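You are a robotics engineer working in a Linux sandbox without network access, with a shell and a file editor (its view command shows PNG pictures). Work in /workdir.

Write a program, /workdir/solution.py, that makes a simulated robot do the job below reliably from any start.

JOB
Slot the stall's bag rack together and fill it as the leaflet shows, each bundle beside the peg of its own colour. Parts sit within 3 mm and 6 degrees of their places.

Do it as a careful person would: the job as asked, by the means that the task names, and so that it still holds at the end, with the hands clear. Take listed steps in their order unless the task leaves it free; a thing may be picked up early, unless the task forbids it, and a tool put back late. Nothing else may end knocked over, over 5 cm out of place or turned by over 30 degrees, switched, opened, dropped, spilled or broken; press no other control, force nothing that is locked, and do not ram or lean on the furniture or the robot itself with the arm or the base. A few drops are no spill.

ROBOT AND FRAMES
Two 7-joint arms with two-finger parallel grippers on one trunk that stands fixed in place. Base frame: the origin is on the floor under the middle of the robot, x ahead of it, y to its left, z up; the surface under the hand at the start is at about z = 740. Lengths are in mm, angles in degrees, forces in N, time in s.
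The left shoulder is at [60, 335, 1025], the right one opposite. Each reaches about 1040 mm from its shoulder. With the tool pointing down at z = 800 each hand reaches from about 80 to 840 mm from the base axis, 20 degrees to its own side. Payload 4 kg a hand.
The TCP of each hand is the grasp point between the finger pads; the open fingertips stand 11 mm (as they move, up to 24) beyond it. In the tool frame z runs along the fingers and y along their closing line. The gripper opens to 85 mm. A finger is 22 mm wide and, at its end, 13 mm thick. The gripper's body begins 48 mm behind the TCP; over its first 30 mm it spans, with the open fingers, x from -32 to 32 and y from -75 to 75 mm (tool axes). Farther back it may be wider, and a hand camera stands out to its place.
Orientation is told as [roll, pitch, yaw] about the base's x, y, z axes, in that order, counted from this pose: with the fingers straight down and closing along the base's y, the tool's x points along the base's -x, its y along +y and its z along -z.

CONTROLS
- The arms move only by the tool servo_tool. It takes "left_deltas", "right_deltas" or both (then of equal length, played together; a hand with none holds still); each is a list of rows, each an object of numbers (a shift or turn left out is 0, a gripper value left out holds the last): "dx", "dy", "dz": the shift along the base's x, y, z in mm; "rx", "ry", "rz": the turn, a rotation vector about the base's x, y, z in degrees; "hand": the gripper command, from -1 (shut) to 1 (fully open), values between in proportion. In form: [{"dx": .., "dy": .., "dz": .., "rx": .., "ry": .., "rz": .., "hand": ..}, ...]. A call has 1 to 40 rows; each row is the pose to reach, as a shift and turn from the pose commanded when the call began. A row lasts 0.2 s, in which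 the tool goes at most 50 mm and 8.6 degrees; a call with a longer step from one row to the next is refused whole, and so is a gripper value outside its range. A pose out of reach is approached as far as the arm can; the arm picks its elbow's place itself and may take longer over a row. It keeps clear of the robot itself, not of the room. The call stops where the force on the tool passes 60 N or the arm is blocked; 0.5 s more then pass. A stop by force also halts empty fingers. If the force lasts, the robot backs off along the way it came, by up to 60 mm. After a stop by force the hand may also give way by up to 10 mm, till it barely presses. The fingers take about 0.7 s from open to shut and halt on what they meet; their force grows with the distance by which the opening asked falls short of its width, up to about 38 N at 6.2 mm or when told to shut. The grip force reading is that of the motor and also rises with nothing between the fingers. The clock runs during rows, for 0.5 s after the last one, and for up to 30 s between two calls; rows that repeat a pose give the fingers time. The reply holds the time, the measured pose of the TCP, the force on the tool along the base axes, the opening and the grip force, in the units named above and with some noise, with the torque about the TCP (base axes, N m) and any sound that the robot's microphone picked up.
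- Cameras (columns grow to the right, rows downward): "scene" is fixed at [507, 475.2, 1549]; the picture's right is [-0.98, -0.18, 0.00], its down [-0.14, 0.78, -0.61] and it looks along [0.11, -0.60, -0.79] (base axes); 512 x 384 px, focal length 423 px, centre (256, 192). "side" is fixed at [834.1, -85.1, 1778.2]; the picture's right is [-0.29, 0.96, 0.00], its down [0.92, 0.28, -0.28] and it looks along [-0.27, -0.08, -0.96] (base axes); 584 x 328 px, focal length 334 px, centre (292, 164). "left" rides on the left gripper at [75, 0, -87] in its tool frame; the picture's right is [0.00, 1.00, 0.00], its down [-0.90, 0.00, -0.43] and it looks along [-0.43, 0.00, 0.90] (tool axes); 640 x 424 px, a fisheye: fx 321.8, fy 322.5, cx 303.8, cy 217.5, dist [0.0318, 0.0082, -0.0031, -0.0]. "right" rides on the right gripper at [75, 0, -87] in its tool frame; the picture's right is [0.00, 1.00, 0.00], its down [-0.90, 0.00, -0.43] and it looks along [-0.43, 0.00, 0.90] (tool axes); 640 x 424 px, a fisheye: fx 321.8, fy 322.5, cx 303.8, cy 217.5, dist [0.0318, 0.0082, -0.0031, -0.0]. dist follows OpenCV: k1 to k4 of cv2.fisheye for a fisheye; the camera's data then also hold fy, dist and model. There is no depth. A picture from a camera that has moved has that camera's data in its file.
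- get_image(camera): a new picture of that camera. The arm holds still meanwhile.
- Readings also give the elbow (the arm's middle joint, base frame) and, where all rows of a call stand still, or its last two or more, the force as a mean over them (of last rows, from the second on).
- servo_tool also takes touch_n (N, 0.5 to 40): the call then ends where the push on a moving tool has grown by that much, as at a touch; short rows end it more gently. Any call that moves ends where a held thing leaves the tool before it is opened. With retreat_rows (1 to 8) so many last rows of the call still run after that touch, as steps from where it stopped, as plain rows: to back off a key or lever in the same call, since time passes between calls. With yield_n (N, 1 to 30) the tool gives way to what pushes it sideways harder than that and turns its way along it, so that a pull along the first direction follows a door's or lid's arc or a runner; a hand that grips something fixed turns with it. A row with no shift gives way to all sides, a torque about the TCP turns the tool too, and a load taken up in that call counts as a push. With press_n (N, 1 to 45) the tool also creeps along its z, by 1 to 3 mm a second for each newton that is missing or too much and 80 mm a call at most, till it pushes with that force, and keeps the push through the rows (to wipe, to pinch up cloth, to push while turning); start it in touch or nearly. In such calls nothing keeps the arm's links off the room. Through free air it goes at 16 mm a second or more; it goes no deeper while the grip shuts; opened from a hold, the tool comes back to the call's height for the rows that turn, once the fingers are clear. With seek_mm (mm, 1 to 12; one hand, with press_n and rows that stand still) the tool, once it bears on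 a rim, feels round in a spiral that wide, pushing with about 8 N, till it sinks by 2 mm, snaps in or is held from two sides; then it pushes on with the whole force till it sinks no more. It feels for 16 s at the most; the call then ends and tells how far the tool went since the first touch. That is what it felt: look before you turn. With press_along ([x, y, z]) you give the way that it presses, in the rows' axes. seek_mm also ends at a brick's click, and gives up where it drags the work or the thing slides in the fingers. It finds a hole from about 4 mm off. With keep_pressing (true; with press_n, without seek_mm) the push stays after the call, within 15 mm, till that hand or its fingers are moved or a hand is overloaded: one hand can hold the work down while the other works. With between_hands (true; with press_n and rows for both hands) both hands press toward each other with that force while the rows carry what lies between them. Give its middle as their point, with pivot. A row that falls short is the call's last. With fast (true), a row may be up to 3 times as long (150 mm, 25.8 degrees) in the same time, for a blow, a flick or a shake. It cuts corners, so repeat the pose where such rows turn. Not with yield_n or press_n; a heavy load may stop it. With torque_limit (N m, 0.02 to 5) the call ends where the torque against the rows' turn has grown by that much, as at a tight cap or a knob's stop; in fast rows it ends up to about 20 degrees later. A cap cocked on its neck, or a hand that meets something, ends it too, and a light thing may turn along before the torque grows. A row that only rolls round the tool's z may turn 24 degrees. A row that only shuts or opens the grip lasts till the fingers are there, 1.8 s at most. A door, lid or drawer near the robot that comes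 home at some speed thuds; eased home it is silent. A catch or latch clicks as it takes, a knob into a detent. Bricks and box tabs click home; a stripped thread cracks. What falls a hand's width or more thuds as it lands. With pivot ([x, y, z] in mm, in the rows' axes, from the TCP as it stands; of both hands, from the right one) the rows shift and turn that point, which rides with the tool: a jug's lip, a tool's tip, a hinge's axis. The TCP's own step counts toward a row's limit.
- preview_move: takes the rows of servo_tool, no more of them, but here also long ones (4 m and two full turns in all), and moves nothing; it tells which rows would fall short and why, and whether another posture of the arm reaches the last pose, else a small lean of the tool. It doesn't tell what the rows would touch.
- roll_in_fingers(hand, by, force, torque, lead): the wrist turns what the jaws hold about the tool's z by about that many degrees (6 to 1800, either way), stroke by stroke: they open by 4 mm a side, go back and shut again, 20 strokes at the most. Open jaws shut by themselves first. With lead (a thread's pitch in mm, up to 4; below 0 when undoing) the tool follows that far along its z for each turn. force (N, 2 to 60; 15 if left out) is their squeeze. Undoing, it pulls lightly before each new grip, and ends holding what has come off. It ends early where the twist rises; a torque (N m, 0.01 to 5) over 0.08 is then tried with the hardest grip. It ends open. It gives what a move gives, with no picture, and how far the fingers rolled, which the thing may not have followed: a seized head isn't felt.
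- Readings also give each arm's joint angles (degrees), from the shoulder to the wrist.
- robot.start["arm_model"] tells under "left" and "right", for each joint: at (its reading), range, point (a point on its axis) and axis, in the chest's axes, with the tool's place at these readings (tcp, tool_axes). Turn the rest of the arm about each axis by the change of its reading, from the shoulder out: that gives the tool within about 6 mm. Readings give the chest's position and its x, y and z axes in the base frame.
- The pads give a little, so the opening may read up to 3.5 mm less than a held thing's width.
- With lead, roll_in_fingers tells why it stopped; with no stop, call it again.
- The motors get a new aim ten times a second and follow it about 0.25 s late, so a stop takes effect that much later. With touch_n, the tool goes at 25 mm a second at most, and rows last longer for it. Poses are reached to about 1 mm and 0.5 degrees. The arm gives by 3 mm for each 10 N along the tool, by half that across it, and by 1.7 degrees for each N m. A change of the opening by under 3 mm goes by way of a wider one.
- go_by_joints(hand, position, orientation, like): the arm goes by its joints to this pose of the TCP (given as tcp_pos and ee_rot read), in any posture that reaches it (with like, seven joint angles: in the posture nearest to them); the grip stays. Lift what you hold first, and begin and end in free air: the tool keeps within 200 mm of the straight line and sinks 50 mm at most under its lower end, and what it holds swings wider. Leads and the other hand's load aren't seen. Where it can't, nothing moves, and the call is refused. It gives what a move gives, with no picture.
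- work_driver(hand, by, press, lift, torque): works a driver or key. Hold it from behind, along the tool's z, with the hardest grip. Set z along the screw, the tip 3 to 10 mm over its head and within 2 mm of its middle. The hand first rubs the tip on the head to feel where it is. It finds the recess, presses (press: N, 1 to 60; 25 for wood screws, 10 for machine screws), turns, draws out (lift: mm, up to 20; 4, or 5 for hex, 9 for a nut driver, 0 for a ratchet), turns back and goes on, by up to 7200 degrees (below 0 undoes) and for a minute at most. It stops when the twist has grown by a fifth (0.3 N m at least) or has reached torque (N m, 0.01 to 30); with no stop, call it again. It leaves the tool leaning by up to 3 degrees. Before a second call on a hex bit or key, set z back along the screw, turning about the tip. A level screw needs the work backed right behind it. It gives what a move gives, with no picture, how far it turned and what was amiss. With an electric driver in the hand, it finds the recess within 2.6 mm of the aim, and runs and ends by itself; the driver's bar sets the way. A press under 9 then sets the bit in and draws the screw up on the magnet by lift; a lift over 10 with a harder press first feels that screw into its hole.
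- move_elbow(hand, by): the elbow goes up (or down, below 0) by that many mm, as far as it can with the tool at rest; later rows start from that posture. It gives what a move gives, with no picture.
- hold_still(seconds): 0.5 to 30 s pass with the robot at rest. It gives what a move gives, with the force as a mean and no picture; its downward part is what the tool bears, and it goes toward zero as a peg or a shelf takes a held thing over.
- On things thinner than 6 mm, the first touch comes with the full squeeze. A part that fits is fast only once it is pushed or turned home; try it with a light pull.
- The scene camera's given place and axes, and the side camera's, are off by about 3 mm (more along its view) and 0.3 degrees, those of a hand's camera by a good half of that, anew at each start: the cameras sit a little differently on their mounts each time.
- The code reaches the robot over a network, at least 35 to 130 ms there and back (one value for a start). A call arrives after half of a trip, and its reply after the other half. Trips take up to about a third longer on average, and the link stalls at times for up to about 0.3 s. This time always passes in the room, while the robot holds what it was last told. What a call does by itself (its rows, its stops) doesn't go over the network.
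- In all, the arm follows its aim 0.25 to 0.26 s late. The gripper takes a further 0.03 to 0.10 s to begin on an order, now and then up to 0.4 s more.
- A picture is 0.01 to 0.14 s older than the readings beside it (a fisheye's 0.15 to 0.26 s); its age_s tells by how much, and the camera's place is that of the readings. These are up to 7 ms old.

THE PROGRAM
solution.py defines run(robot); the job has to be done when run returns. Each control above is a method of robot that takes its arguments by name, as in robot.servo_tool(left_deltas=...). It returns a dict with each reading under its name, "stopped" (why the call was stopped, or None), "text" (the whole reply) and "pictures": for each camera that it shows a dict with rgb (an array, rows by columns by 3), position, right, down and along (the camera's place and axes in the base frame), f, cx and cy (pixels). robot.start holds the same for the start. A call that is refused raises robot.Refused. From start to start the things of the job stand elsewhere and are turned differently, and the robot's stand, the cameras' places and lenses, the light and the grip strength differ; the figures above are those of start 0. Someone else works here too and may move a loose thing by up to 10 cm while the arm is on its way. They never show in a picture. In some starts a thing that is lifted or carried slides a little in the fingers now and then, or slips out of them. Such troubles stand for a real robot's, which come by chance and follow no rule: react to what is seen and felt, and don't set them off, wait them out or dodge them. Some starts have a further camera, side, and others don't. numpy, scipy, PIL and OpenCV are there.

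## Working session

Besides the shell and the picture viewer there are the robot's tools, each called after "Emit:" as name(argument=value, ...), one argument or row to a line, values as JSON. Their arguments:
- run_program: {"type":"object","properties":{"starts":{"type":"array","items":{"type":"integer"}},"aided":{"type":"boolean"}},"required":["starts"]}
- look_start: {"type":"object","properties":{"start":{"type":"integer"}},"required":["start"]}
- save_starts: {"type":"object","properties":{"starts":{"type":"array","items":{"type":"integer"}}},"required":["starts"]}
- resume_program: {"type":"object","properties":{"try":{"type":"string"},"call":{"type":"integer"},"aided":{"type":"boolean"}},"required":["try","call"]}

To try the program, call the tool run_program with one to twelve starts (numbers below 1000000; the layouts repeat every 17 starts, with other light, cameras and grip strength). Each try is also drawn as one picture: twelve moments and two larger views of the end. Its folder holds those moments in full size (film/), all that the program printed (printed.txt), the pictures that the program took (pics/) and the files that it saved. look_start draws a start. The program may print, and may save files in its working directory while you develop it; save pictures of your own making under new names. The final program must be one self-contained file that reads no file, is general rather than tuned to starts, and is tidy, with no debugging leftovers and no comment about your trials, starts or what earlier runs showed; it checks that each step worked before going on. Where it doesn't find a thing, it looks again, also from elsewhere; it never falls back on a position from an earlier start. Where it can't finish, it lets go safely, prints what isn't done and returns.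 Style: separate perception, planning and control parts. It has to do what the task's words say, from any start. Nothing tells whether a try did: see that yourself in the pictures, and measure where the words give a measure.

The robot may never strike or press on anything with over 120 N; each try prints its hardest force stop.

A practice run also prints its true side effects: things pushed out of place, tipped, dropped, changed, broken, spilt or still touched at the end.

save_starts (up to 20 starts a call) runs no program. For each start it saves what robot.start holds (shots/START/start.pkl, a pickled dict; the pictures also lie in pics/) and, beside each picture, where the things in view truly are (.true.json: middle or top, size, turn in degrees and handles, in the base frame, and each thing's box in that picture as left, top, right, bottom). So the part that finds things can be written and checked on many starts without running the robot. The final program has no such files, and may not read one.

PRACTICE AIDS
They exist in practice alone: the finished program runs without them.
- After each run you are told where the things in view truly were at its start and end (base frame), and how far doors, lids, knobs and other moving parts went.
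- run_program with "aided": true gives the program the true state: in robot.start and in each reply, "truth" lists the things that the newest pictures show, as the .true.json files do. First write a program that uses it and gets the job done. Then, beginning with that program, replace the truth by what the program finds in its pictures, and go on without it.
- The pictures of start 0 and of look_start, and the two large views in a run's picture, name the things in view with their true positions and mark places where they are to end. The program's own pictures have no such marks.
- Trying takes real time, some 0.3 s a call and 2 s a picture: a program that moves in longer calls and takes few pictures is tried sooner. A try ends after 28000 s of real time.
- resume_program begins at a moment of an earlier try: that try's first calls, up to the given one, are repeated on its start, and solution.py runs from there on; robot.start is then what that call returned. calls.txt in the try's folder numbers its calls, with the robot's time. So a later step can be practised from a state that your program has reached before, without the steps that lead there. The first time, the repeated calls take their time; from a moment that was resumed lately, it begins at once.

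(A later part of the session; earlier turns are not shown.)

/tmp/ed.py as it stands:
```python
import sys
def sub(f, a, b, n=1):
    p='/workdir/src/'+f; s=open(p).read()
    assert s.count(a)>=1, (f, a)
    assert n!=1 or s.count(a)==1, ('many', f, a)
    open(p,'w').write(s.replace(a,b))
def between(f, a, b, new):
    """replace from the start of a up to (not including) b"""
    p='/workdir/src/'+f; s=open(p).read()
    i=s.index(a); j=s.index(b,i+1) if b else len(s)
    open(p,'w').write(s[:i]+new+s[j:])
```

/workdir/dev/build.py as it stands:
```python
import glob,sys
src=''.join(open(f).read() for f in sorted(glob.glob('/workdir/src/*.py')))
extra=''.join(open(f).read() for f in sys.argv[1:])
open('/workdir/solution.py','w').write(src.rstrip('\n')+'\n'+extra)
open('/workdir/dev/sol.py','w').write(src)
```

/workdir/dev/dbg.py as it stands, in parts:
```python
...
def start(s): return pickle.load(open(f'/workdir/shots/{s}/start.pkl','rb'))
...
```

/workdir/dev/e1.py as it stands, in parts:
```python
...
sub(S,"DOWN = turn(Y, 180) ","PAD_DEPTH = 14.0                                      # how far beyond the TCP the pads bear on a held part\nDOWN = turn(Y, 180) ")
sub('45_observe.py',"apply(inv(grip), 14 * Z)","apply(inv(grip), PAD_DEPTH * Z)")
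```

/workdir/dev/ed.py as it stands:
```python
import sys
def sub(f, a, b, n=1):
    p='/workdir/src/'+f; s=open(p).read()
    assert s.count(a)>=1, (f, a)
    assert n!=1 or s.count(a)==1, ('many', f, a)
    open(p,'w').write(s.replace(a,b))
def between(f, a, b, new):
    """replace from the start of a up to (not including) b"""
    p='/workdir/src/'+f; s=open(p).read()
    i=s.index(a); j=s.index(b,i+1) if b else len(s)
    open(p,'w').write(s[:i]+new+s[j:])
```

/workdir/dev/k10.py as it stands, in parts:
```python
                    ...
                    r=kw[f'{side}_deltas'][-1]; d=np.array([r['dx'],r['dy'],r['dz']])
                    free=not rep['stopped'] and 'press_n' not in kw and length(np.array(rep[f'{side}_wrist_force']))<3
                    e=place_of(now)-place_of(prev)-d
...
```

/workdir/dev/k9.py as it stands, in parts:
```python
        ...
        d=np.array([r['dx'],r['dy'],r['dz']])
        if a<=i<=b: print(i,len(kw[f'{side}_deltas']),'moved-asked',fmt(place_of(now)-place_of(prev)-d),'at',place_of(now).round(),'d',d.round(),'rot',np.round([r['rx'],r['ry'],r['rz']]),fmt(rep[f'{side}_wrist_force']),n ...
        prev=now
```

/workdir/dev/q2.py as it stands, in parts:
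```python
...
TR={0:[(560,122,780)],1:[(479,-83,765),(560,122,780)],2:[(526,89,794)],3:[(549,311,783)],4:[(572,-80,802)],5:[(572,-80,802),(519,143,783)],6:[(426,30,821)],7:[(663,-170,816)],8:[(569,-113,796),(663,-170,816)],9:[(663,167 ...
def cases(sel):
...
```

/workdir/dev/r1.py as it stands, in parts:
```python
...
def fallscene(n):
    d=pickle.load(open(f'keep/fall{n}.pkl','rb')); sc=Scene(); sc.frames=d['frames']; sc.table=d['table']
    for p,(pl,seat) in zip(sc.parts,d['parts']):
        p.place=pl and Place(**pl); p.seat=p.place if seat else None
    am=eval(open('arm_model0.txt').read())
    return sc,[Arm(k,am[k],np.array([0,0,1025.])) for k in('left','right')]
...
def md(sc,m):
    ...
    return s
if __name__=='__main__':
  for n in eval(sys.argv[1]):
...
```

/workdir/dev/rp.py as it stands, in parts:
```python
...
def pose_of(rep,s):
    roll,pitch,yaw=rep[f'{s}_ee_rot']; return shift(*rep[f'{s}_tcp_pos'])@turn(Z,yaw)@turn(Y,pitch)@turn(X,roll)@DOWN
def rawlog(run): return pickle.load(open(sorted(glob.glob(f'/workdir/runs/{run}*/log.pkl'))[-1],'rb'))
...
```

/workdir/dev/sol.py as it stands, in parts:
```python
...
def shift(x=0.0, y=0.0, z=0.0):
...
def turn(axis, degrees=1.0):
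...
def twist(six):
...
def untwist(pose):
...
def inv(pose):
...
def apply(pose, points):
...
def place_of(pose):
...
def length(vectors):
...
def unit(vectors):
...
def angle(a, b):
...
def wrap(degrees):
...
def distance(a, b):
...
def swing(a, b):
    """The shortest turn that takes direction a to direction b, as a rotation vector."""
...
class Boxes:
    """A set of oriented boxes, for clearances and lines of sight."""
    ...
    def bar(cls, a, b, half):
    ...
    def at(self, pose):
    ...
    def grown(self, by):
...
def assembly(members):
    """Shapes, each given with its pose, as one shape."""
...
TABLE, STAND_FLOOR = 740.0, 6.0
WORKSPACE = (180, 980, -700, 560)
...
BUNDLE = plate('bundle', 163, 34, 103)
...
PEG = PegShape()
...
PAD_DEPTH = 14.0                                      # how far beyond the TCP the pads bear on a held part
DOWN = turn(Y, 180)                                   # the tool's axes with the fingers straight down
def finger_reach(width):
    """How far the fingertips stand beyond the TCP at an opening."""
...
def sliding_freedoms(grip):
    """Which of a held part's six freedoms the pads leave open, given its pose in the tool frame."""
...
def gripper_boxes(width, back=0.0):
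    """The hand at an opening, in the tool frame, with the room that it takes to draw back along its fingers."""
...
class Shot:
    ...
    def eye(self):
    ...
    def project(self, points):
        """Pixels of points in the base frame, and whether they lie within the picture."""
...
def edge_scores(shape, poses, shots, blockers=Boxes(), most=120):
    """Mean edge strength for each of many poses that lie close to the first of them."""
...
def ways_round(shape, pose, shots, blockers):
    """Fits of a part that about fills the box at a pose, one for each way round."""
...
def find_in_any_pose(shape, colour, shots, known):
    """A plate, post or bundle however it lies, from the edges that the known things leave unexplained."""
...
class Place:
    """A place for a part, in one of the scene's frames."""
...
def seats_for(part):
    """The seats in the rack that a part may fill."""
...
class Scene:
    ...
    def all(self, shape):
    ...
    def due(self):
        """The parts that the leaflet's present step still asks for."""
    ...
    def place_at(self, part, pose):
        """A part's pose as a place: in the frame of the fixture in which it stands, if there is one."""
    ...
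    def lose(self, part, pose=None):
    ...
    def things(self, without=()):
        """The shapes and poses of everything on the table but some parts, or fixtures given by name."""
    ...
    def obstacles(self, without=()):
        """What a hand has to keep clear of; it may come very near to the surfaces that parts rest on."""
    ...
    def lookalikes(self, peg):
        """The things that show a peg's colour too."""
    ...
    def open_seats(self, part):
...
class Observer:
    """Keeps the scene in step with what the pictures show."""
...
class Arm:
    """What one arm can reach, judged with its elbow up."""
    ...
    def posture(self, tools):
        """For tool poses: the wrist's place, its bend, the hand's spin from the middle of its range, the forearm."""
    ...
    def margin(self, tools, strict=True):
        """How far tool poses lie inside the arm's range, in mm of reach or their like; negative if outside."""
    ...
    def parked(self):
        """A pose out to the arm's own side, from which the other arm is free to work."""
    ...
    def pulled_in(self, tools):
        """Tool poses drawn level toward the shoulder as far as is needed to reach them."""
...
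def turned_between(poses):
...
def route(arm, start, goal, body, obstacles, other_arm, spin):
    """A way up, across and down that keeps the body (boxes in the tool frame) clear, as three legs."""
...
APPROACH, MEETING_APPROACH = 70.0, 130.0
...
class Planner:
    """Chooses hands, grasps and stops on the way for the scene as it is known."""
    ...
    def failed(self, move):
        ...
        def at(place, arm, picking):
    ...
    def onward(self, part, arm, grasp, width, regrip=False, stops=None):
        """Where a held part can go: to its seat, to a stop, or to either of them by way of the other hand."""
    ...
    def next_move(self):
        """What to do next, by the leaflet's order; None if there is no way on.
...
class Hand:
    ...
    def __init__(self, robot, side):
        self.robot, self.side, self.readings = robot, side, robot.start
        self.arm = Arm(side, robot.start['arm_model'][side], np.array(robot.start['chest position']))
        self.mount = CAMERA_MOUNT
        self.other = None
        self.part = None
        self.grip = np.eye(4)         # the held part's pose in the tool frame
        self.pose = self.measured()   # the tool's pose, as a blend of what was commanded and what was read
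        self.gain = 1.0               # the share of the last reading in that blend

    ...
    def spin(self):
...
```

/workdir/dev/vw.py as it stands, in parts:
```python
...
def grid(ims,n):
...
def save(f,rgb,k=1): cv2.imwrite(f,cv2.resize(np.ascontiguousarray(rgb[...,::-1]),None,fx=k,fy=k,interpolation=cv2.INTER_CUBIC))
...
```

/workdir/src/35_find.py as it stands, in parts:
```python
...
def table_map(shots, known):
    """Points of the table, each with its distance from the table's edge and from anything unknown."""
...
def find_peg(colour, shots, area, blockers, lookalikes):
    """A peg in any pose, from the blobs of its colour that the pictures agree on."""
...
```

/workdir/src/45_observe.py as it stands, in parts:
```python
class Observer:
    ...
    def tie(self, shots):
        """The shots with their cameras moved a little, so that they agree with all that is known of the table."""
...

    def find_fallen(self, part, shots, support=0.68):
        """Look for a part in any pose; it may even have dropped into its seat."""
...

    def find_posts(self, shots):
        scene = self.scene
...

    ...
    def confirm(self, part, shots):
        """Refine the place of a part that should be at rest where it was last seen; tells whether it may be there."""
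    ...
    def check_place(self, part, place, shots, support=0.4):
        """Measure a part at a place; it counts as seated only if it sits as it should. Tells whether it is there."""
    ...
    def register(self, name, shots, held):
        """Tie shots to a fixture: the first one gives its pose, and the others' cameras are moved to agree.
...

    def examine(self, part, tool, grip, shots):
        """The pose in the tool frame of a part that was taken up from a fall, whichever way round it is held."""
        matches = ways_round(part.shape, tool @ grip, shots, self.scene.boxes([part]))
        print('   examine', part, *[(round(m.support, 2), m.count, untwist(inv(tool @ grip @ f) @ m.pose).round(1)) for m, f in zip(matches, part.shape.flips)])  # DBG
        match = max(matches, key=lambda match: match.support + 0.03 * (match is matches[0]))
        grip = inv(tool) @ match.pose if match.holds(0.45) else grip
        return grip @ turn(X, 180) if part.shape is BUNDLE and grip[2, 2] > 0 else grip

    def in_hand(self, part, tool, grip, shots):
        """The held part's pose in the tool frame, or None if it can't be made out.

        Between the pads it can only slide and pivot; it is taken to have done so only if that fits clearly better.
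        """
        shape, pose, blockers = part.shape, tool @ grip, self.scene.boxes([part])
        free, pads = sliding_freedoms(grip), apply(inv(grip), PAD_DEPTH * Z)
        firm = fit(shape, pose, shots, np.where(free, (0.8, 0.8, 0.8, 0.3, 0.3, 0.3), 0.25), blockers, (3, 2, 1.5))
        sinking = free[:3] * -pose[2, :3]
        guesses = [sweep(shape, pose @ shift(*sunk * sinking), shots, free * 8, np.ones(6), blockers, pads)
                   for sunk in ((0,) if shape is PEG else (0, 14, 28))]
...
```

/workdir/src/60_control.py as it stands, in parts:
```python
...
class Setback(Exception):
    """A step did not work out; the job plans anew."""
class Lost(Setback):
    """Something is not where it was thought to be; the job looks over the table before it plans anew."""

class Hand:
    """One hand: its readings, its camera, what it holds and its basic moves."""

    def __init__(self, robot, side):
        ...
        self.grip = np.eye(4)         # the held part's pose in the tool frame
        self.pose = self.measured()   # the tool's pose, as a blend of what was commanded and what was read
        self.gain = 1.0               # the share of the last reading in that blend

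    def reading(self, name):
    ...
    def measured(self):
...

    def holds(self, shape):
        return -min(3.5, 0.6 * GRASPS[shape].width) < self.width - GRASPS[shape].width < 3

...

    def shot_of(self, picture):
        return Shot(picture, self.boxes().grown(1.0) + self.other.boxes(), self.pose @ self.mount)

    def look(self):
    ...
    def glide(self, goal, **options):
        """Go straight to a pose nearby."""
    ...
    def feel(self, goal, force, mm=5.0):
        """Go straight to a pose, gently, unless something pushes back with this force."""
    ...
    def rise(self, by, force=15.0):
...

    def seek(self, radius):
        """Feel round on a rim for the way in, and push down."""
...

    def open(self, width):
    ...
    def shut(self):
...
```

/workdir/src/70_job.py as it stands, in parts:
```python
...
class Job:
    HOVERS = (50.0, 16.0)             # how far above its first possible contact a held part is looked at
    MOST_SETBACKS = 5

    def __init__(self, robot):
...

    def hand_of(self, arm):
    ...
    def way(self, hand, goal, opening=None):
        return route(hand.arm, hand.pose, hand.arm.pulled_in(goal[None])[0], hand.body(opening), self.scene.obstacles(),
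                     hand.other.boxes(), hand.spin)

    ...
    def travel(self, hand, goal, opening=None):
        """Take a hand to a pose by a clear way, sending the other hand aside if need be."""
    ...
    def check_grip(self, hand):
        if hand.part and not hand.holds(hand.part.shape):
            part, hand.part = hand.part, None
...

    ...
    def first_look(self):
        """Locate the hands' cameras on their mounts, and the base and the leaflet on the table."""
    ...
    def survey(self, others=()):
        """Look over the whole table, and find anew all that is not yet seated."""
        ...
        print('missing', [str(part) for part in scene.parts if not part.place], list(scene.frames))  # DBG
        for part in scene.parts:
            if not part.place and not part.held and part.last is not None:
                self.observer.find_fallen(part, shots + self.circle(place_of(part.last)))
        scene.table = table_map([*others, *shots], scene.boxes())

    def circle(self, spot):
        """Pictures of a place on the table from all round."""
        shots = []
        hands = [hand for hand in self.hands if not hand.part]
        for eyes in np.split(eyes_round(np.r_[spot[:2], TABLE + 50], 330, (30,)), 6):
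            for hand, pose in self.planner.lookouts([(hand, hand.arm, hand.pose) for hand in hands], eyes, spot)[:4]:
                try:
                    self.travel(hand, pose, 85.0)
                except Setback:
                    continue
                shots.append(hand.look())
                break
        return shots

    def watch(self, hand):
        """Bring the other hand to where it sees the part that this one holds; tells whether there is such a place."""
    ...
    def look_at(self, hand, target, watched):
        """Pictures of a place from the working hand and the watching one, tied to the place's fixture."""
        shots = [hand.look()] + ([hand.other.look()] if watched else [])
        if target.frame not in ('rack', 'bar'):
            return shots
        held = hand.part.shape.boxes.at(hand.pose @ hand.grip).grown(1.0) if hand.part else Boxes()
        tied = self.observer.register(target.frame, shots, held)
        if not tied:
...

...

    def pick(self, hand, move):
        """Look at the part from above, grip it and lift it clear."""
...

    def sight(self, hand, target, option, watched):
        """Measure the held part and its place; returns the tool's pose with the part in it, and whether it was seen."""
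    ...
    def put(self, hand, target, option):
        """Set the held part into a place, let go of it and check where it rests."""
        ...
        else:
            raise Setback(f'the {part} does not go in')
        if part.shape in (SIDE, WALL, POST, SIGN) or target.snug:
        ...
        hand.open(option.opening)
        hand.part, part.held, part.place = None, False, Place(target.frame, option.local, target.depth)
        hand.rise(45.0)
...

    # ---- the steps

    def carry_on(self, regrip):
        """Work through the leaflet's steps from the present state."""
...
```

```bash
cd /workdir/dev; cat > e3.py <<'E'
from ed import *
C='60_control.py'
sub(C,'''class Hand:
    """One hand''','''class Jammed(Setback):
    """A part would not go into its place; the job grips it anew."""


class Hand:
    """One hand''')
sub(C,'''        self.pose = self.measured()   # the''','''        self.span = 0.0               # the held part's width between the pads
        self.pose = self.measured()   # the''')
between(C,'    def holds(self, shape):','    def shot_of','''    def holds(self, span, spare=np.inf):
        """Whether the opening fits something of this width between the pads."""
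        return -min(3.5, 0.6 * span) < self.width - span < spare

    def take(self, part, grasp, span, pose):
        """Note that the pads have closed on a part, which they square up, from a pose in which it was last seen."""
        grip = inv(grasp)
        self.part, self.span = part, span
        self.grip = grip @ twist(sliding_freedoms(grip) * untwist(grasp @ inv(self.pose) @ pose))
        part.place, part.seat, part.held = None, None, True

    def load(self):
        """The held part in the tool frame."""
        return self.part.shape.boxes.at(self.grip) if self.part else Boxes()

    def body(self, width=None):
        return gripper_boxes(width or self.width) + self.load()

    def boxes(self):
        """The room that the hand and its arm take up."""
        elbow, wrist = self.reading('elbow'), apply(self.pose, -self.arm.hand * Z)
        return (gripper_boxes(self.width).at(self.pose) + Boxes.bar(wrist, elbow, 45)
                + Boxes.bar(elbow, self.arm.shoulder, 50))

''')
sub(C,'''    def seek(self, radius):''','''    def advance(self, by, force=15.0, mm=5.0):
        """Go along the fingers, or back if by is negative."""
        return self.feel(self.pose @ shift(z=by), force, mm)

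    def seek(self, radius):''')
J='70_job.py'
sub(J,'''        return route(hand.arm, hand.pose, hand.arm.pulled_in(goal[None])[0], hand.body(opening), self.scene.obstacles(),
                     hand.other.boxes(), hand.spin)''','''        other = hand.other
        return route(hand.arm, hand.pose, hand.arm.pulled_in(goal[None])[0], hand.body(opening), self.scene.obstacles(),
                     other.boxes() + other.load().at(other.pose), hand.spin)''')
sub(J,"if hand.part and not hand.holds(hand.part.shape):","if hand.part and not hand.holds(hand.span):")
sub(J,'''        if target.frame not in ('rack', 'bar'):
            return shots
        held = hand.part.shape.boxes.at(hand.pose @ hand.grip).grown(1.0) if hand.part else Boxes()
        tied = self.observer.register(target.frame, shots, held)''','''        if target.frame == 'table':
            return shots
        tied = self.observer.register(target.frame, shots, hand.load().at(hand.pose).grown(1.0))''')
between(J,'    def pick(self, hand, move):','    def sight(self','''    def reach_for(self, hand, move, way_out):
        """Bring the open fingers round a part, looking at it on the way; returns the part's pose as gripped."""
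        scene, part = self.scene, move.part
        planned = scene.pose(part.place)
        tool = scene.frames[part.place.frame] @ move.pick.local @ move.grasp
        height = max(45.0, TABLE + BUNDLE.size[2] + 40 - tool[2, 3]) if move.target else APPROACH
        self.travel(hand, shift(*height * way_out) @ tool, move.pick.opening)
        for above in (35.0, 0.0) if height > 75 else (0.0,):
            if not self.observer.confirm(part, [hand.look()]):
                scene.lose(part)
                raise Lost(f'the {part} is not where it was')
            goal = scene.pose(part.place) @ inv(planned) @ tool
            if distance(goal, tool) > 6 or length(untwist(inv(tool) @ goal)[3:]) > 12:
                raise Setback(f'the {part} has moved')
            hand.glide(shift(*(place_of(hand.pose - goal) @ way_out - 3) * way_out) @ goal)
            stop = shift(*above * way_out) @ goal
            if move.target:
                clear = hand.feel(stop, 5.0) or distance(hand.pose, stop) < 3
            else:
                clear = self.sound(hand, stop, finger_reach(move.width) - finger_reach(move.pick.opening))
            if not clear:
                hand.feel(shift(*40 * way_out) @ hand.pose, 15.0)
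                raise Lost(f'the fingers met something on their way to the {part}')
        return goal @ inv(move.grasp)

    def sound(self, hand, goal, growth):
        """Go to a pose where the fingertips, which grow longer as they shut, will just clear what the part lies on."""
        if hand.feel(goal @ shift(z=-6), 4.0):
            hand.advance(growth + 9, 3.0, 2.0)
        print('   sounded', untwist(inv(goal) @ hand.pose).round(1), round(growth, 1))  # DBG
        hand.advance(-growth - 0.5)
        return distance(hand.pose, goal) < 4

    def pick(self, hand, move):
        """Grip a part and lift it clear."""
        part = move.part
        way_out = Z if move.target else -(self.scene.pose(part.place) @ move.grasp)[:3, 2]
        gripped, depth = self.reach_for(hand, move, way_out), part.place.depth
        hand.shut()
        print('   width', hand.width)  # DBG
        if hand.holds(move.width, 3.0 if move.target else 10.0):
            hand.take(part, move.grasp, move.width, gripped)
            free = hand.rise(depth + 10, 20.0) or (not move.target and hand.advance(-30.0, 20.0))
            if free and not move.target:
                hand.rise(90.0)
            self.check_grip(hand)
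            if free:
                return
            hand.part = None
            self.scene.lose(part, gripped)
        hand.open(move.pick.opening)
        hand.feel(shift(*50 * way_out) @ hand.pose, 15.0)
        raise Lost(f'the {part} could not be lifted')

    def examine(self, hand):
        """See how a part is held that was not gripped in the usual way, or that may have shifted since."""
        shots = [hand.other.look()] if self.watch(hand) else []
        hand.grip = self.observer.examine(hand.part, hand.pose, hand.grip, [hand.look(), *shots])

    def take_over(self, hand, move):
        """Take a part from the other hand in mid-air."""
        giver, part = hand.other, move.part
        turned = inv(giver.grip) @ inv(move.offer) @ move.pick.local
        self.travel(giver, move.offer)
        self.travel(hand, move.pick.local @ move.grasp @ shift(z=-MEETING_APPROACH), move.pick.opening)
        self.check_grip(giver)
        grip = self.observer.in_hand(part, giver.pose, giver.grip, [giver.look(), hand.look()])
        giver.grip = giver.grip if grip is None else grip
        gripped = giver.pose @ giver.grip @ turned
        goal = gripped @ move.grasp
        if hand.glide(goal @ shift(z=-50)) and hand.feel(goal, 4.0):
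            hand.shut()
        print('   taken', hand.width, untwist(inv(goal) @ hand.pose).round(1), hand.reading('wrist_force'))  # DBG
        if not hand.holds(move.width, 3.0):
            hand.open(move.pick.opening)
            hand.glide(goal @ shift(z=-MEETING_APPROACH))
            self.check_grip(giver)
            raise Setback(f'the {part} could not be handed over')
        giver.open(giver.width + 14)
        giver.part = None
        hand.take(part, move.grasp, move.width, gripped)
        giver.advance(-APPROACH)
        giver.glide(giver.pose @ shift(z=APPROACH - MEETING_APPROACH))
        self.check_grip(hand)

''')
sub(J,"raise Setback(f'the {part} does not go in')","raise Jammed(f'the {part} does not go in')")
between(J,"        hand.part, part.held, part.place = None, False,",'    # ---- the steps','''        place = Place(target.frame, option.local, target.depth)
        hand.part, part.held, part.place = None, False, place
        hand.rise(45.0)
        if not self.observer.check_place(part, place, self.look_at(hand, target, watched)):
            scene.lose(part)
            raise Lost(f'the {part} is not where it was put')
        if part.place is not place and target.frame != 'table':
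            raise Setback(f'the {part} does not sit right')

    def make(self, move):
        hand = self.hand_of(move.arm)
        print('MOVE', move.part, hand.side, 'pick' * bool(move.pick), 'offer' * (move.offer is not None), move.target and (move.target.frame, place_of(move.target.local).round().tolist(), move.put.drop), 'pad', apply(move.grasp, 14 * Z).round(), move.grasp[:3, 2].round(1), round(move.cost), 't', self.left.readings['t'])  # DBG
        try:
            if move.offer is not None:
                self.take_over(hand, move)
            elif move.pick:
                self.pick(hand, move)
            if move.target:
                self.put(hand, move.target, move.put)
        except Setback:
            self.planner.failed(move)
            raise

''')
between(J,'    def carry_on(self, regrip):',None,'''    def next_move(self, regrip):
        for hand in self.hands:
            if hand.part:
                self.examine(hand)
                self.check_grip(hand)
                return self.planner.onward(hand.part, hand.arm, inv(hand.grip), max(hand.span, hand.width), regrip)
        return self.planner.next_move()

    def debug_hook(self):  # DBG
        if lost := [str(p) for p in self.scene.parts if not p.place and not p.held]:  # DBG
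            raise RuntimeError(f'STOP missing {lost}')  # DBG

    def do(self):
        """Work through the leaflet's steps, one move at a time."""
        self.survey(self.first_look())
        setback, setbacks = None, 0
        for _ in range(self.MOST_MOVES):
            try:
                if isinstance(setback, Lost):
                    self.survey()
                    self.debug_hook()  # DBG
                if not self.scene.due():
                    break
                move = self.next_move(isinstance(setback, Jammed))
                if move is None:
                    raise Lost(f'no way was found to bring the {self.scene.due()[0]} into the rack')
                self.make(move)
                setback = None
            except Setback as error:
                if 'no way was' in str(error) and str(error) == str(setback): break  # DBG
                setback, setbacks = error, setbacks + 1
                print('Setback:', setback)
                if setbacks > self.MOST_SETBACKS:
                    break
        for hand in self.hands:
            if not hand.part:
                self.travel(hand, hand.arm.parked(), 85.0)
        print('Not done:', [str(part) for part in self.scene.parts if not part.seat])


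def run(robot):
    try:
        Job(robot).do()
    except Setback as setback:
        print('Not done:', setback)
''')
sub(J,"    MOST_SETBACKS = 5\n","    MOST_MOVES, MOST_SETBACKS = 90, 12\n")
between(J,"        for part in scene.parts:\n            if not part.place and not part.held and part.last","    def circle(self",'''        for part in scene.parts:
            if not part.place and not part.held:
                self.search(part, shots)
        scene.table = table_map([*others, *shots], scene.boxes())

    def search(self, part, shots):
        """Look from all round for a part that the survey has not found standing."""
        observer = self.observer
        shots = observer.tie(shots)
        guess = observer.locate_fallen(part, shots)
        for pose in (guess and guess.pose, part.last):
            if pose is not None and not part.place:
                closer = observer.tie(self.circle(place_of(pose)))
                observer.find_fallen(part, shots, closer)
        print('FOUND', part, part.place and (place_of(self.scene.pose(part.place)).round(), self.scene.pose(part.place)[2, :3].round(2), part.place.frame, part.place.awry, round(part.place.depth)))  # DBG

''')
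O='45_observe.py'
between(O,'    def find_fallen(self','    def find_posts','''    def locate_fallen(self, part, shots):
        """The best match for a part in any pose, however poor; None if nothing speaks for one."""
        scene = self.scene
        if part.shape is PEG:
            return find_peg(part.colour, shots, WORKSPACE, scene.boxes(), scene.lookalikes(part))
        return find_in_any_pose(part.shape, part.colour, shots, assembly(scene.things([part])))

    def find_fallen(self, part, shots, closer):
        """Look for a part in any pose, given closer shots of a likely spot; it may even have dropped into its seat."""
        scene = self.scene
        match = self.locate_fallen(part, shots + closer)
        if match and (part.shape is PEG or match.holds(0.66)):
            part.place = scene.place_at(part, match.pose)
            for seat in scene.open_seats(part) if part in scene.due() else ():
                if distance(scene.pose(seat), match.pose) < 6 and match.pose[2, 2] > 0.99:
                    self.check_place(part, seat, shots + closer)
        return match

''')
between(O,'    def examine(self','    def in_hand','''    def examine(self, part, tool, grip, shots):
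        """The pose in the tool frame of a part that may have swung between the pads, whichever way round it is held."""
        shape, blockers = part.shape, self.scene.boxes([part])
        if shape is not PEG:
            pads, closing = shift(z=PAD_DEPTH), grip[:3, abs(grip[1, :3]).argmax()]
            squared = turn(swing(closing, np.sign(closing[1]) * Y))
            guesses = np.array([pads @ turn(Y, degrees) @ lean @ inv(pads) @ grip
                                for degrees in sorted(range(-44, 45, 2), key=abs) for lean in (np.eye(4), squared)])
            scores = edge_scores(shape, tool @ guesses, shots, blockers) - 0.04 * np.linspace(0, 1, len(guesses))
            matches = ways_round(shape, tool @ guesses[scores.argmax()], shots, blockers)
            print('   examine', part, scores.argmax(), *[(round(m.support, 2), m.count, untwist(inv(tool @ grip @ f) @ m.pose).round(1)) for m, f in zip(matches, shape.flips)])  # DBG
            match = max(matches, key=lambda match: match.support + 0.03 * (match is matches[0]))
            grip = inv(tool) @ match.pose if match.holds(0.45) else grip
        if shape is BUNDLE and grip[2, 2] > 0:
            grip = grip @ turn(X, 180)
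        return grip

''')
E
PYTHONPATH=. python3 e3.py; sed -n 150,281p ../src/35_find.py
```

```text
    def score(lines):
        half = shape.size[0] / 2
        return (lines(0, 0, half, 3) - 0.7 * np.maximum(lines(0, -8, half, 3), lines(0, 8, half, 3))
                - 0.1 * (lines(-half - 6, 0, 5, 3) + lines(half + 6, 0, 5, 3)))

    def bright(shot):
        others = np.maximum(shot.paint('orange'), shot.covered(blockers)) if colour == 'wood' else 0
        return (shot.paint(colour) * (1 - others) * np.exp(shot.tones[..., 2])).astype(np.float32)

    plan = Plan(area, TABLE + STAND_FLOOR + shape.size[2], 2.0)
    poses = plan.search([plan.blend(shots, bright)], score, yaws, count, (200, 24))
    poses = [pose @ shift(z=-shape.size[2] / 2) for pose in poses]
    neighbours = [shape.boxes.at(pose) for pose in poses]
    matches = [settle(shape, pose, shots, sum(neighbours[:i] + neighbours[i + 1:], blockers))
               for i, pose in enumerate(poses)]
    return [match for match in matches if match.holds(0.4, 30)]


def table_map(shots, known):
    """Points of the table, each with its distance from the table's edge and from anything unknown."""
    def bare(shot):
        return ramp(length(shot.tones[..., :2]), 0.13, 0.09) * ramp(abs(shot.tones[..., 2] + 0.12), 0.45, 0.35)

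    plan = Plan(WORKSPACE, TABLE, 5.0)
    points = plan.points.reshape(-1, 3)
    taken = (known.distances(points + Z).min(1) < 12).reshape(plan.points.shape[:2])
    free = cv2.medianBlur(np.uint8((plan.blend(shots, bare, known) > 0.55) | taken), 5)
    return points, ndimage.distance_transform_edt(np.pad(free, 1))[1:-1, 1:-1].ravel() * plan.cell


class PegView:
    """The rays that pass close by a place, each with the likelihood that it shows a peg's colour."""

    def __init__(self, colour, centre, shots, blockers, lookalikes):
        grid = np.stack(np.meshgrid(*[np.arange(-34, 35, 2.0)] * 2), -1).reshape(-1, 2)
        grid = grid[length(grid) < 33]
        self.blockers, self.eyes, rows = blockers, [shot.eye for shot in shots], []
        for index, shot in enumerate(shots):
            points = apply(shift(*centre) @ turn(swing(Z, shot.eye - centre)), np.c_[grid, 0 * grid[:, 0]])
            points = points[shot.sees(points + 8 * unit(shot.eye - points), blockers.grown(1.0))]
            pixels = shot.project(points)[0]
            clear = sample(np.float32(shot.covered(lookalikes)), pixels) < 0.1
            rows.append(np.c_[points, unit(points - shot.eye), sample(shot.paint(colour), pixels),
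                              np.full(len(points), index)][clear])
        rows = np.vstack(rows)
        self.points, self.rays, self.paint, self.shot = rows[:, :3], rows[:, 3:6], rows[:, 6], rows[:, 7].astype(int)

    def outline(self, middle, axis, radius, half):
        """The signed distance of each ray from the outline of a cylinder."""
        offset = self.points - middle
        cosine = self.rays @ axis
        sine = np.sqrt(np.maximum(1 - cosine ** 2, 1e-6))
        depth = np.sum(offset * self.rays, 1)
        along = (offset @ axis - depth * cosine) / sine
        across = np.sqrt(np.maximum(np.sum(offset ** 2, 1) - depth ** 2 - along ** 2, 1e-6))
        beyond, short = abs(along) - half * sine, radius * abs(cosine) + 0.2
        u, v = np.maximum(beyond, 0) / short, across / radius
        k = np.hypot(u, v)
        return np.maximum((k - 1) * k / np.hypot(u / short, v / radius), beyond - short)

    def silhouette(self, pose, stems, blur):
        axis, middle = pose[:3, 2], place_of(pose)
        head = self.outline(middle, axis, PEG.RADIUS, PEG.HALF)
        stem = self.outline(middle + axis * (PEG.TIP - PEG.HALF) / 2, axis, PEG.STEM_RADIUS, (-PEG.TIP - PEG.HALF) / 2)
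        return np.clip(0.5 - np.minimum(head, np.where(stems, stem, np.inf)) / blur, 0, 1)

    def fit(self, pose, slack, blurs=(7, 6, 5, 4, 2.5, 2.5)):
        """Match the peg's outline to its colour; slack is how far it may shift, and turn about its x and y."""
        prior, stiffness = pose, 1 / np.maximum(slack, 1e-3) ** 2

        def moved(five):
            return shift(*five[:3]) @ prior @ turn([*five[3:], 0])

        five, overlap = np.zeros(5), 0.0
        for blur in blurs:
            stem = apply(moved(five), [(0, 0, PEG.TIP + 6)])
            stems = np.array([not self.blockers.grown(-1.0).hide(eye, stem)[0] for eye in self.eyes])[self.shot]
            drawn = self.silhouette(moved(five), stems, blur)
            rows = np.array([self.silhouette(moved(five + step), stems, blur) - drawn for step in 0.3 * np.eye(5)]) / 0.3
            five = five + np.linalg.solve(rows @ rows.T + np.diag(stiffness), rows @ (self.paint - drawn) - stiffness * five)
            overlap = 2 * drawn @ self.paint / (drawn @ drawn + self.paint @ self.paint + 1e-6)
        return Match(moved(five), float(overlap), int(drawn @ self.paint))


def peg_pose(middle, axis):
    """A peg's pose with its y level, so that fingers from above close along it."""
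    heading = np.degrees(np.arctan2(axis[1], axis[0])) if abs(axis[2]) < 0.999 else 0.0
    return level(*middle, heading) @ turn(Y, angle(Z, axis))


def find_peg(colour, shots, area, blockers, lookalikes):
    """A peg in any pose, from the blobs of its colour that the pictures agree on."""
    heights = TABLE + np.arange(10, 100, 5.0)
    spots, layers = [], []
    for shot in shots:
        paint = shot.paint(colour) * ~shot.covered(lookalikes)
        scale = shot.focal[0] / (shot.eye[2] - TABLE)
        layers.append(cv2.GaussianBlur(paint, (0, 0), 4 * scale))
        _, _, stats, middles = cv2.connectedComponentsWithStats(np.uint8(layers[-1] > 0.45))
        for ray in shot.rays(middles[1:][stats[1:, cv2.CC_STAT_AREA] > 30 * scale ** 2]):
            spots.extend(shot.eye + ray * ((heights - shot.eye[2]) / ray[2])[:, None])
    spots = np.array([spot for spot in spots if area[0] < spot[0] < area[1] and area[2] < spot[1] < area[3]])
    if not len(spots):
        return None
    votes = sum(shot.sees(spots, blockers) * (sample(layer, shot.project(spots)[0]) - 0.3)
                for shot, layer in zip(shots, layers))
    votes = votes - 0.004 * (spots[:, 2] - TABLE) - 10 * (blockers.distances(spots).min(1, initial=99) < 3)
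    return resting_peg(colour, spots[np.argmax(votes)], shots, blockers, lookalikes)


def resting_peg(colour, spot, shots, blockers, lookalikes):
    """The pose of the peg near a spot: standing, lying or on its head if one of these fits, or else leaning."""
    view = PegView(colour, spot, shots, blockers, lookalikes)
    column = np.c_[np.tile(spot[:2], (130, 1)), TABLE + np.arange(130)]
    filled = blockers.grown(np.array([2, 2, 0])).distances(column).min(1, initial=9) < 0.5
    guesses = [(Z, TABLE - PEG.TIP)]
    for floor in [TABLE, *column[:-1, 2][filled[:-1] & ~filled[1:]]]:
        guesses += [(turn(Z, heading)[:3, 0], floor + PEG.RADIUS) for heading in range(0, 360, 45)]
        guesses += [(-Z, floor + PEG.HALF)] + [(Z, floor + PEG.HALF), (Z, floor - PEG.TIP)] * int(floor > TABLE)
    ray = unit(sum(unit(eye - spot) for eye in view.eyes))
    matches = [view.fit(peg_pose(spot + ray * (z - spot[2]) / ray[2], axis), (8, 8, 0, 20 * (axis[2] == 0), 0))
               for axis, z in guesses]

    def merit(match):
        underside = place_of(match.pose) - 8 * Z
        return match.support - 0.05 * (match.pose[2, 2] < -0.5) - (blockers.distances(underside[None]).min() == 0)

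    stable = max(matches, key=merit)
    leaning = max((view.fit(stable.pose @ turn(lean), (6, 6, 4, 20, 20)) for lean in (30 * X, -30 * X, 30 * Y, -30 * Y)),
                  key=lambda match: match.support)
    best = leaning if leaning.support > stable.support + 0.05 and 20 < angle(Z, leaning.pose[:3, 2]) < 160 else stable
    return best_of([Match(peg_pose(place_of(best.pose), best.pose[:3, 2]), best.support, best.count)], 0.65, 40)
```

```bash
cd /workdir; python3 dev/build.py; cd dev; cat > r2.py <<'E'
from q2 import *
ims=[]
for n,ev,sc,ob,part,shots in cases([12,13,15]):
    best=sorted(shots,key=lambda s:length(s.eye-TR[n][0])+3*length(s.project(np.array(TR[n][0],float))[0]-(320,150))/4)[:2]
    for s in best:
        u,v=s.project(np.array(TR[n][0],float))[0]; u=int(np.clip(u,120,520)); v=int(np.clip(v,100,324))
        ims.append(cv2.resize(s.rgb[v-100:v+100,u-120:u+120],None,fx=2,fy=2,interpolation=cv2.INTER_CUBIC))
save('../v/a.png',grid(ims,3))
E
OMP_NUM_THREADS=1 python3 r2.py
```

```text
(no output)
```

View /workdir/v/a.png

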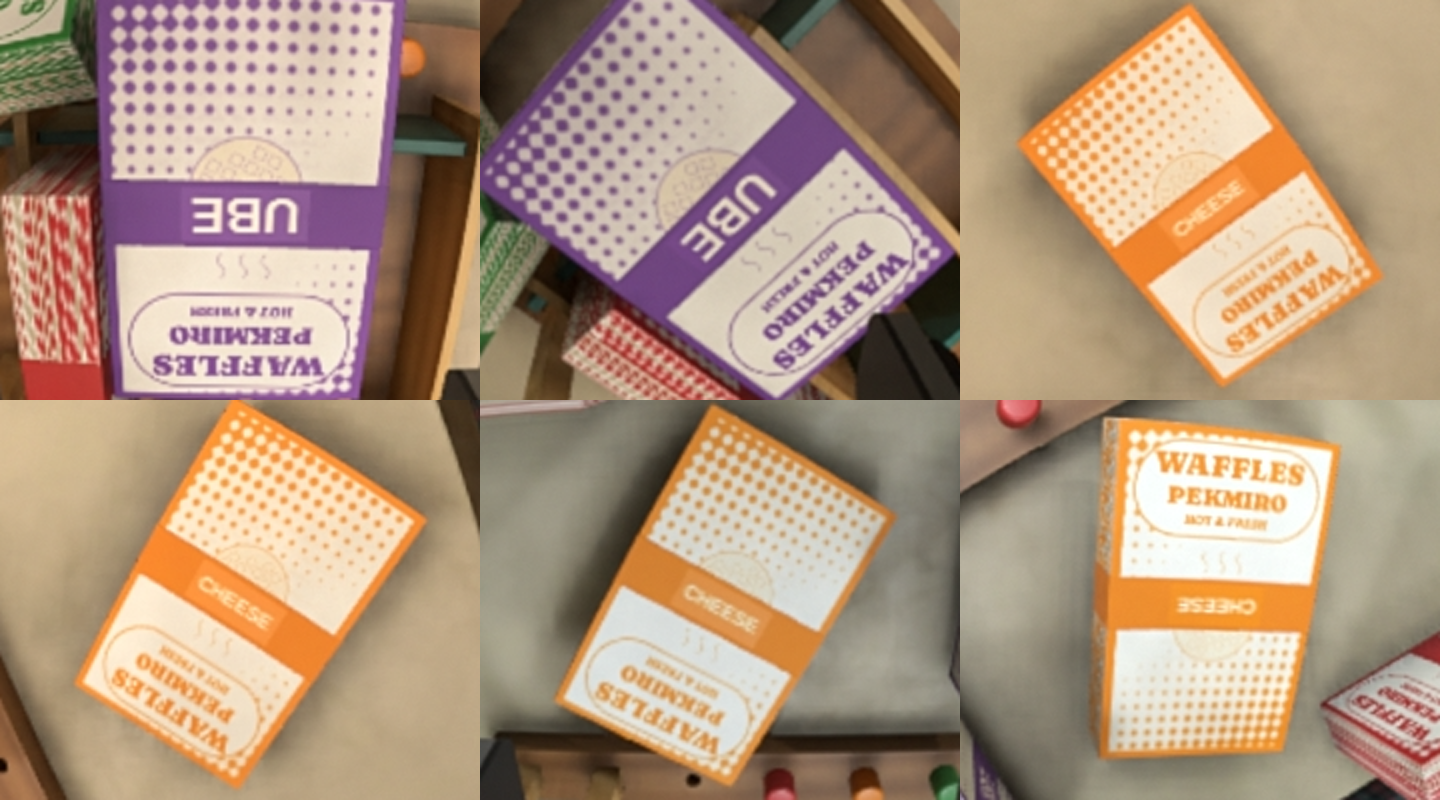

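```bash
cd /workdir/dev; cat > fake.py <<'E'
from r1 import *
from scipy.spatial.transform import Rotation as R
import builtins, traceback
class Fake:
    class Refused(Exception): pass
    def __init__(s):
        am=eval(open('arm_model0.txt').read()); s.arms={k:Arm(k,am[k],np.array([0,0,1025.])) for k in('left','right')}
        s.pose={k:a.parked() for k,a in s.arms.items()}; s.w={'left':85.,'right':85.}; s.t=0; s.grab={'left':0,'right':0}; s.spin={k:float(a.posture(s.pose[k])[2]) for k,a in s.arms.items()}
        s.start=s.rep(); s.start['arm_model']=am; s.start['chest position']=[0,0,1025.]; s.minm=99
    def rep(s):
        r=dict(t=round(s.t,1),stopped=None,pictures={})
        for k,a in s.arms.items():
            p=s.pose[k]; r[k+'_tcp_pos']=place_of(p).tolist(); r[k+'_ee_rot']=R.from_matrix((p@DOWN)[:3,:3]).as_euler('xyz',degrees=True).tolist(); r[k+'_width']=s.w[k]; r[k+'_wrist_force']=[0,0,0]
            w,b,sp,f=a.posture(p); r[k+'_elbow']=(w-f).tolist(); r[k+'_joint angles']=[0,20,0,90,0,b,-a.sign*s.spin[k]]
        return r
    def servo_tool(s,left_deltas=None,right_deltas=None,**o):
        for k,rows in (('left',left_deltas),('right',right_deltas)):
            if not rows: continue
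            assert 1<=len(rows)<=40; p0=s.pose[k]; last=p0; a=s.arms[k]
            for r in rows:
                p=turn([r.get('rx',0),r.get('ry',0),r.get('rz',0)])@p0; p[:3,3]=place_of(p0)+[r.get('dx',0),r.get('dy',0),r.get('dz',0)]
                assert distance(p,last)<=50.01 and turned_between(np.array([p,last]))[0]<=8.61,'long row'
                last=p; s.spin[k]+=wrap(float(a.posture(p)[2])-s.spin[k]); s.minm=min(s.minm,a.margin(p,strict=False),170-abs(s.spin[k]))
                if 'hand' in r: s.w[k]=max((r['hand']+1)*42.5,s.grab[k] if r['hand']<-.99 else 0)
            s.pose[k]=last
        s.t+=0.5+0.2*len(left_deltas or right_deltas); return s.rep()
def fakejob(sc):
    rb=Fake(); job=Job(rb); job.scene=sc; job.observer=Observer(sc); job.planner=Planner(sc,[job.left.arm,job.right.arm]); ob=job.observer
    Hand.look=lambda self:None
    ob.confirm=lambda *a:True; ob.in_hand=lambda p,t,g,s:g; ob.register=lambda n,s,h:s
    ob.examine=lambda p,t,g,s: g@turn(X,180) if p.shape is BUNDLE and g[2,2]>0 else g
    def cp(part,place,shots,**k):
        part.place=place; part.seat=place if any(distance(sc.pose(s),sc.pose(place))<1 for s in seats_for(part)) else None; return True
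    ob.check_place=cp
    def lower(hand,goal,target,option): return hand.glide(shift(z=option.drop)@goal)
    job.lower=lower
    job.sound=lambda hand,goal,g: hand.glide(goal)
    return job,rb
def play(job,rb,until,most=8,verbose=True):
    sol.print=lambda *a:None; out=[]; sc=job.scene; fails=0
    for _ in range(most):
        if until(): return True,out
        m=job.next_move(False)
        if m is None: out.append('NONE'); break
        out.append(md(sc,m)); rb.grab[m.arm.side]=getattr(m,'width',0); rb.minm=99
        try: job.make(m)
        except Setback as e: out.append('  SETBACK '+str(e))
        if rb.minm<0: out.append('  MARGIN %.0f'%rb.minm)
    return until(),out
if __name__=='__main__':
  for n in eval(sys.argv[1]):
    try: sc,arms=fallscene(n)
    except FileNotFoundError: continue
    for p in sc.parts:
        if not p.place: p.place=p.seat=Place('table',shift(2000,2000+200*sc.parts.index(p),800))
    aw=[p for p in sc.parts if p.place.awry]; job,rb=fakejob(sc); t0=time.time()
    ok,out=play(job,rb,lambda:all(p.seat or (p.place and not p.place.awry and p not in sc.due()) for p in aw))
    print(n,ok,'t',round(rb.t),'cpu',round(time.time()-t0)); print('\n'.join('    '+o[:150] for o in out))
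E
OMP_NUM_THREADS=1 python3 fake.py "[1,2,4,5,6,8,9,11,12,16]"
```

```text
1 True t 153 cpu 3
    side right w68 c27 pad[-20   0   0] z[ 0. -1.  0.] y[ 0. -0. -1.] lean 0 o84
    side left w6 c10 pad[-24   0  26] z[ 0.  0. -1.] y[0. 1. 0.] OFFER [ 620.  -21. 1009.] z[ 0.6  0.7 -0.4] take z[ 0.5 -0.7 -0.5] -> stand[   0. -100.  
      MARGIN -301
    side right w6 c9 pad[-24   0  23] z[ 0.  0. -1.] y[0. 1. 0.] lean 0 o30 -> rack[88.  0. 20.]
      MARGIN -298
    side left w6 c8 pad[-24   0  26] z[ 0.  0. -1.] y[0. 1. 0.] lean 0 o30 -> rack[-88.   0.  20.]
2 True t 43 cpu 1
    wall left w6 c12 pad[ 0  0 20] z[ 0.  0. -1.] y[0. 1. 0.] lean 0 o24
    wall left w6 c4 pad[ 0  0 20] z[ 0.  0. -1.] y[-0.  1. -0.] -> rack[ 0. 96. 32.]
4 True t 54 cpu 1
    wall left w6 c22 pad[92  0  0] z[-1.  0. -0.] y[0. 1. 0.] lean 69 o24
    wall right w6 c5 pad[-22   0   6] z[ 0.  0. -1.] y[0. 1. 0.] OFFER [ 524.   57. 1030.] z[-0.1 -0.8 -0.6] take z[-0.1  0.6 -0.8] -> rack[ 0.  0. 32.]
5 True t 127 cpu 2
    wall left w6 c22 pad[-92   0  18] z[ 1. -0. -0.] y[-0. -1.  0.] lean 69 o24
    wall right w6 c5 pad[-22   0   6] z[ 0.  0. -1.] y[0. 1. 0.] OFFER [ 523.   33. 1025.] z[-0.1 -0.8 -0.6] take z[-0.1  0.6 -0.8] -> rack[ 0.  0. 32.]
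    wall left w6 c33 pad[101   0   0] z[-0.6 -0.  -0.8] y[ 0. -1.  0.] lean 56 o16
    wall right w6 c5 pad[-22   0   6] z[ 0.  0. -1.] y[0. 1. 0.] OFFER [ 520.   65. 1011.] z[ 0.  -0.4 -0.9] take z[ 0.   0.2 -1. ] -> rack[  0. -48.  32.
6 True t 32 cpu 0
    wall left w6 c12 pad[ 0  0 20] z[-0.  0. -1.] y[-0. -1.  0.] lean 0 o24
    wall left w6 c1 pad[ 0  0 20] z[-0.  0. -1.] y[-0. -1.  0.] -> rack[  0. -96.  32.]
8 True t 85 cpu 1
    post right w16 c13 pad[ 2  0 42] z[ 0.7  0.  -0.7] y[0. 1. 0.] lean 46 o36
    post right w16 c1 pad[ 2  0 42] z[ 0.7  0.  -0.7] y[ 0.  1. -0.] -> rack[-60. 132.  56.]
    post right w16 c18 pad[-2  0  8] z[-0.7  0.  -0.7] y[0. 1. 0.] lean 31 o36
    post right w16 c4 pad[-2  0  8] z[-0.7  0.  -0.7] y[-0.  1.  0.] -> rack[ 60. 132.  56.]
9 True t 76 cpu 1
    sign left w70 c20 pad[-20  -7   0] z[-0. -1. -0.] y[-0. -0.  1.] lean 1 o84
    sign right w4 c4 pad[40  0  9] z[-0.2  0.  -1. ] y[0. 1. 0.] OFFER [497.  23. 993.] z[ 0.1 -0.3 -0.9] take z[ 0.3  0.9 -0.3] -> rack[  0. 132. 123.]
11 True t 33 cpu 1
    green bundle left w34 c18 pad[16  0 32] z[-0.4  0.  -0.9] y[-0. -1.  0.] lean 51 o68
    green bundle left w34 c21 pad[16  0 32] z[-0.4  0.  -0.9] y[-0. -1. -0.] -> rack[ 0. 24. 52.]
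12 True t 67 cpu 2
    purple bundle right w34 c22 pad[-62   0 -38] z[1. 0. 0.] y[0. 1. 0.] lean 90 o68
    purple bundle left w34 c0 pad[ 0  0 32] z[ 0.  0. -1.] y[0. 1. 0.] OFFER [ 522.  -32. 1021.] z[-0.1  0.8 -0.6] take z[-0.1 -0.6 -0.8] -> rack[  0. -24
16 True t 63 cpu 1
    red bundle left w34 c25 pad[17  0 32] z[ 0.   0.2 -1. ] y[0.  1.  0.2] lean 23 o46
    red bundle left w34 c0 pad[17  0 32] z[-0.   0.2 -1. ] y[0.  1.  0.2] -> table[570. 470. 792.]
    red bundle left w34 c21 pad[ 0  0 32] z[ 0.  0. -1.] y[0. 1. 0.] lean 0 o54 -> rack[ 0. 72. 52.]
```

```bash
cd /workdir/dev; python3 -c "
am=eval(open('arm_model0.txt').read()); print(am['left']['range'], am['right']['range'])"; cat > r3.py <<'E'
from fake import *
sc,arms=fallscene(1); job,rb=fakejob(sc)
orig=rb.servo_tool
def sv(**k):
    r=orig(**k); s='left' if 'left_deltas' in k else 'right'; a=rb.arms[s]; w,b,sp,f=a.posture(rb.pose[s])
    n=unit(np.cross(Z,w-a.shoulder)); h=unit(np.cross(f,rb.pose[s][:3,2]))
    print(s,len(k[s+'_deltas']),place_of(rb.pose[s]).round(),rb.pose[s][:3,2].round(1),'bend %.0f spin %.0f %.0f roll %.0f'%(b,sp,rb.spin[s],angle(n,h)),'minm %.0f'%rb.minm); return r
rb.servo_tool=sv
play(job,rb,lambda:False,2)
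E
OMP_NUM_THREADS=1 python3 r3.py
```

```text
[[-175.0, 175.0], [-126.0, 126.0], [-175.0, 175.0], [2.0, 145.0], [-175.0, 175.0], [-117.0, 117.0], [-175.0, 175.0]] [[-175.0, 175.0], [-126.0, 126.0], [-175.0, 175.0], [2.0, 145.0], [-175.0, 175.0], [-117.0, 117.0], [-175.0, 175.0]]
right 20 [ 456. -145.  882.] [ 0.  0. -1.] bend 49 spin 92 92 roll 0 minm 78
right 7 [462. -73. 848.] [ 0.  0. -1.] bend 48 spin 116 116 roll 0 minm 54
right 3 [462. -73. 845.] [ 0.  0. -1.] bend 47 spin 116 116 roll 0 minm 54
right 4 [462. -72. 778.] [ 0.  0. -1.] bend 38 spin 116 116 roll 0 minm 54
right 2 [462. -72. 778.] [ 0.  0. -1.] bend 38 spin 116 116 roll 0 minm 54
right 5 [462. -72. 789.] [ 0.  0. -1.] bend 39 spin 116 116 roll 0 minm 54
right 22 [462. -72. 879.] [ 0.  0. -1.] bend 52 spin 115 115 roll 0 minm 54
left 13 [516. 111. 972.] [-0.3 -0.6 -0.8] bend 86 spin -5 -5 roll 36 minm 54
left 13 [ 430.  460. 1030.] [-0. -0. -1.] bend 72 spin 1 1 roll 0 minm 81
right 25 [ 620.  -21. 1009.] [ 0.6  0.7 -0.4] bend 37 spin 110 110 roll 122 minm 57
left 24 [ 521.  116. 1056.] [ 0.5 -0.7 -0.5] bend 49 spin 86 86 roll 86 minm 57
left 4 [ 557.   58. 1016.] [ 0.5 -0.7 -0.5] bend 42 spin 78 78 roll 99 minm 57
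left 14 [580.  21. 991.] [ 0.5 -0.7 -0.5] bend 40 spin 74 74 roll 106 minm 57
left 2 [580.  21. 991.] [ 0.5 -0.7 -0.5] bend 40 spin 74 74 roll 106 minm 57
right 2 [ 620.  -21. 1009.] [ 0.6  0.7 -0.4] bend 37 spin 110 110 roll 122 minm 57
right 18 [ 579.  -69. 1041.] [ 0.6  0.7 -0.4] bend 39 spin 105 105 roll 113 minm 57
right 4 [ 543. -109. 1067.] [ 0.6  0.7 -0.4] bend 42 spin 98 98 roll 103 minm 57
left 18 [599. 149. 885.] [-0.  0. -1.] bend 64 spin 109 109 roll 0 minm 54
right 21 [ 476.   21. 1008.] [ 0.6  0.4 -0.7] bend 8 spin 11 371 roll 94 minm -201
right 14 [439.  94. 974.] [ 0.6  0.2 -0.8] bend 31 spin 111 471 roll 59 minm -301
left 1 [599. 149. 885.] [-0.  0. -1.] bend 64 spin 109 109 roll 0 minm -301
left 10 [599. 149. 851.] [-0.  0. -1.] bend 59 spin 109 109 roll 0 minm -301
left 3 [599. 149. 819.] [-0.  0. -1.] bend 55 spin 109 109 roll 0 minm -301
left 10 [599. 149. 804.] [-0.  0. -1.] bend 53 spin 109 109 roll 0 minm -301
left 2 [599. 149. 804.] [-0.  0. -1.] bend 53 spin 109 109 roll 0 minm -301
left 13 [599. 149. 849.] [-0.  0. -1.] bend 59 spin 109 109 roll 0 minm -301
```

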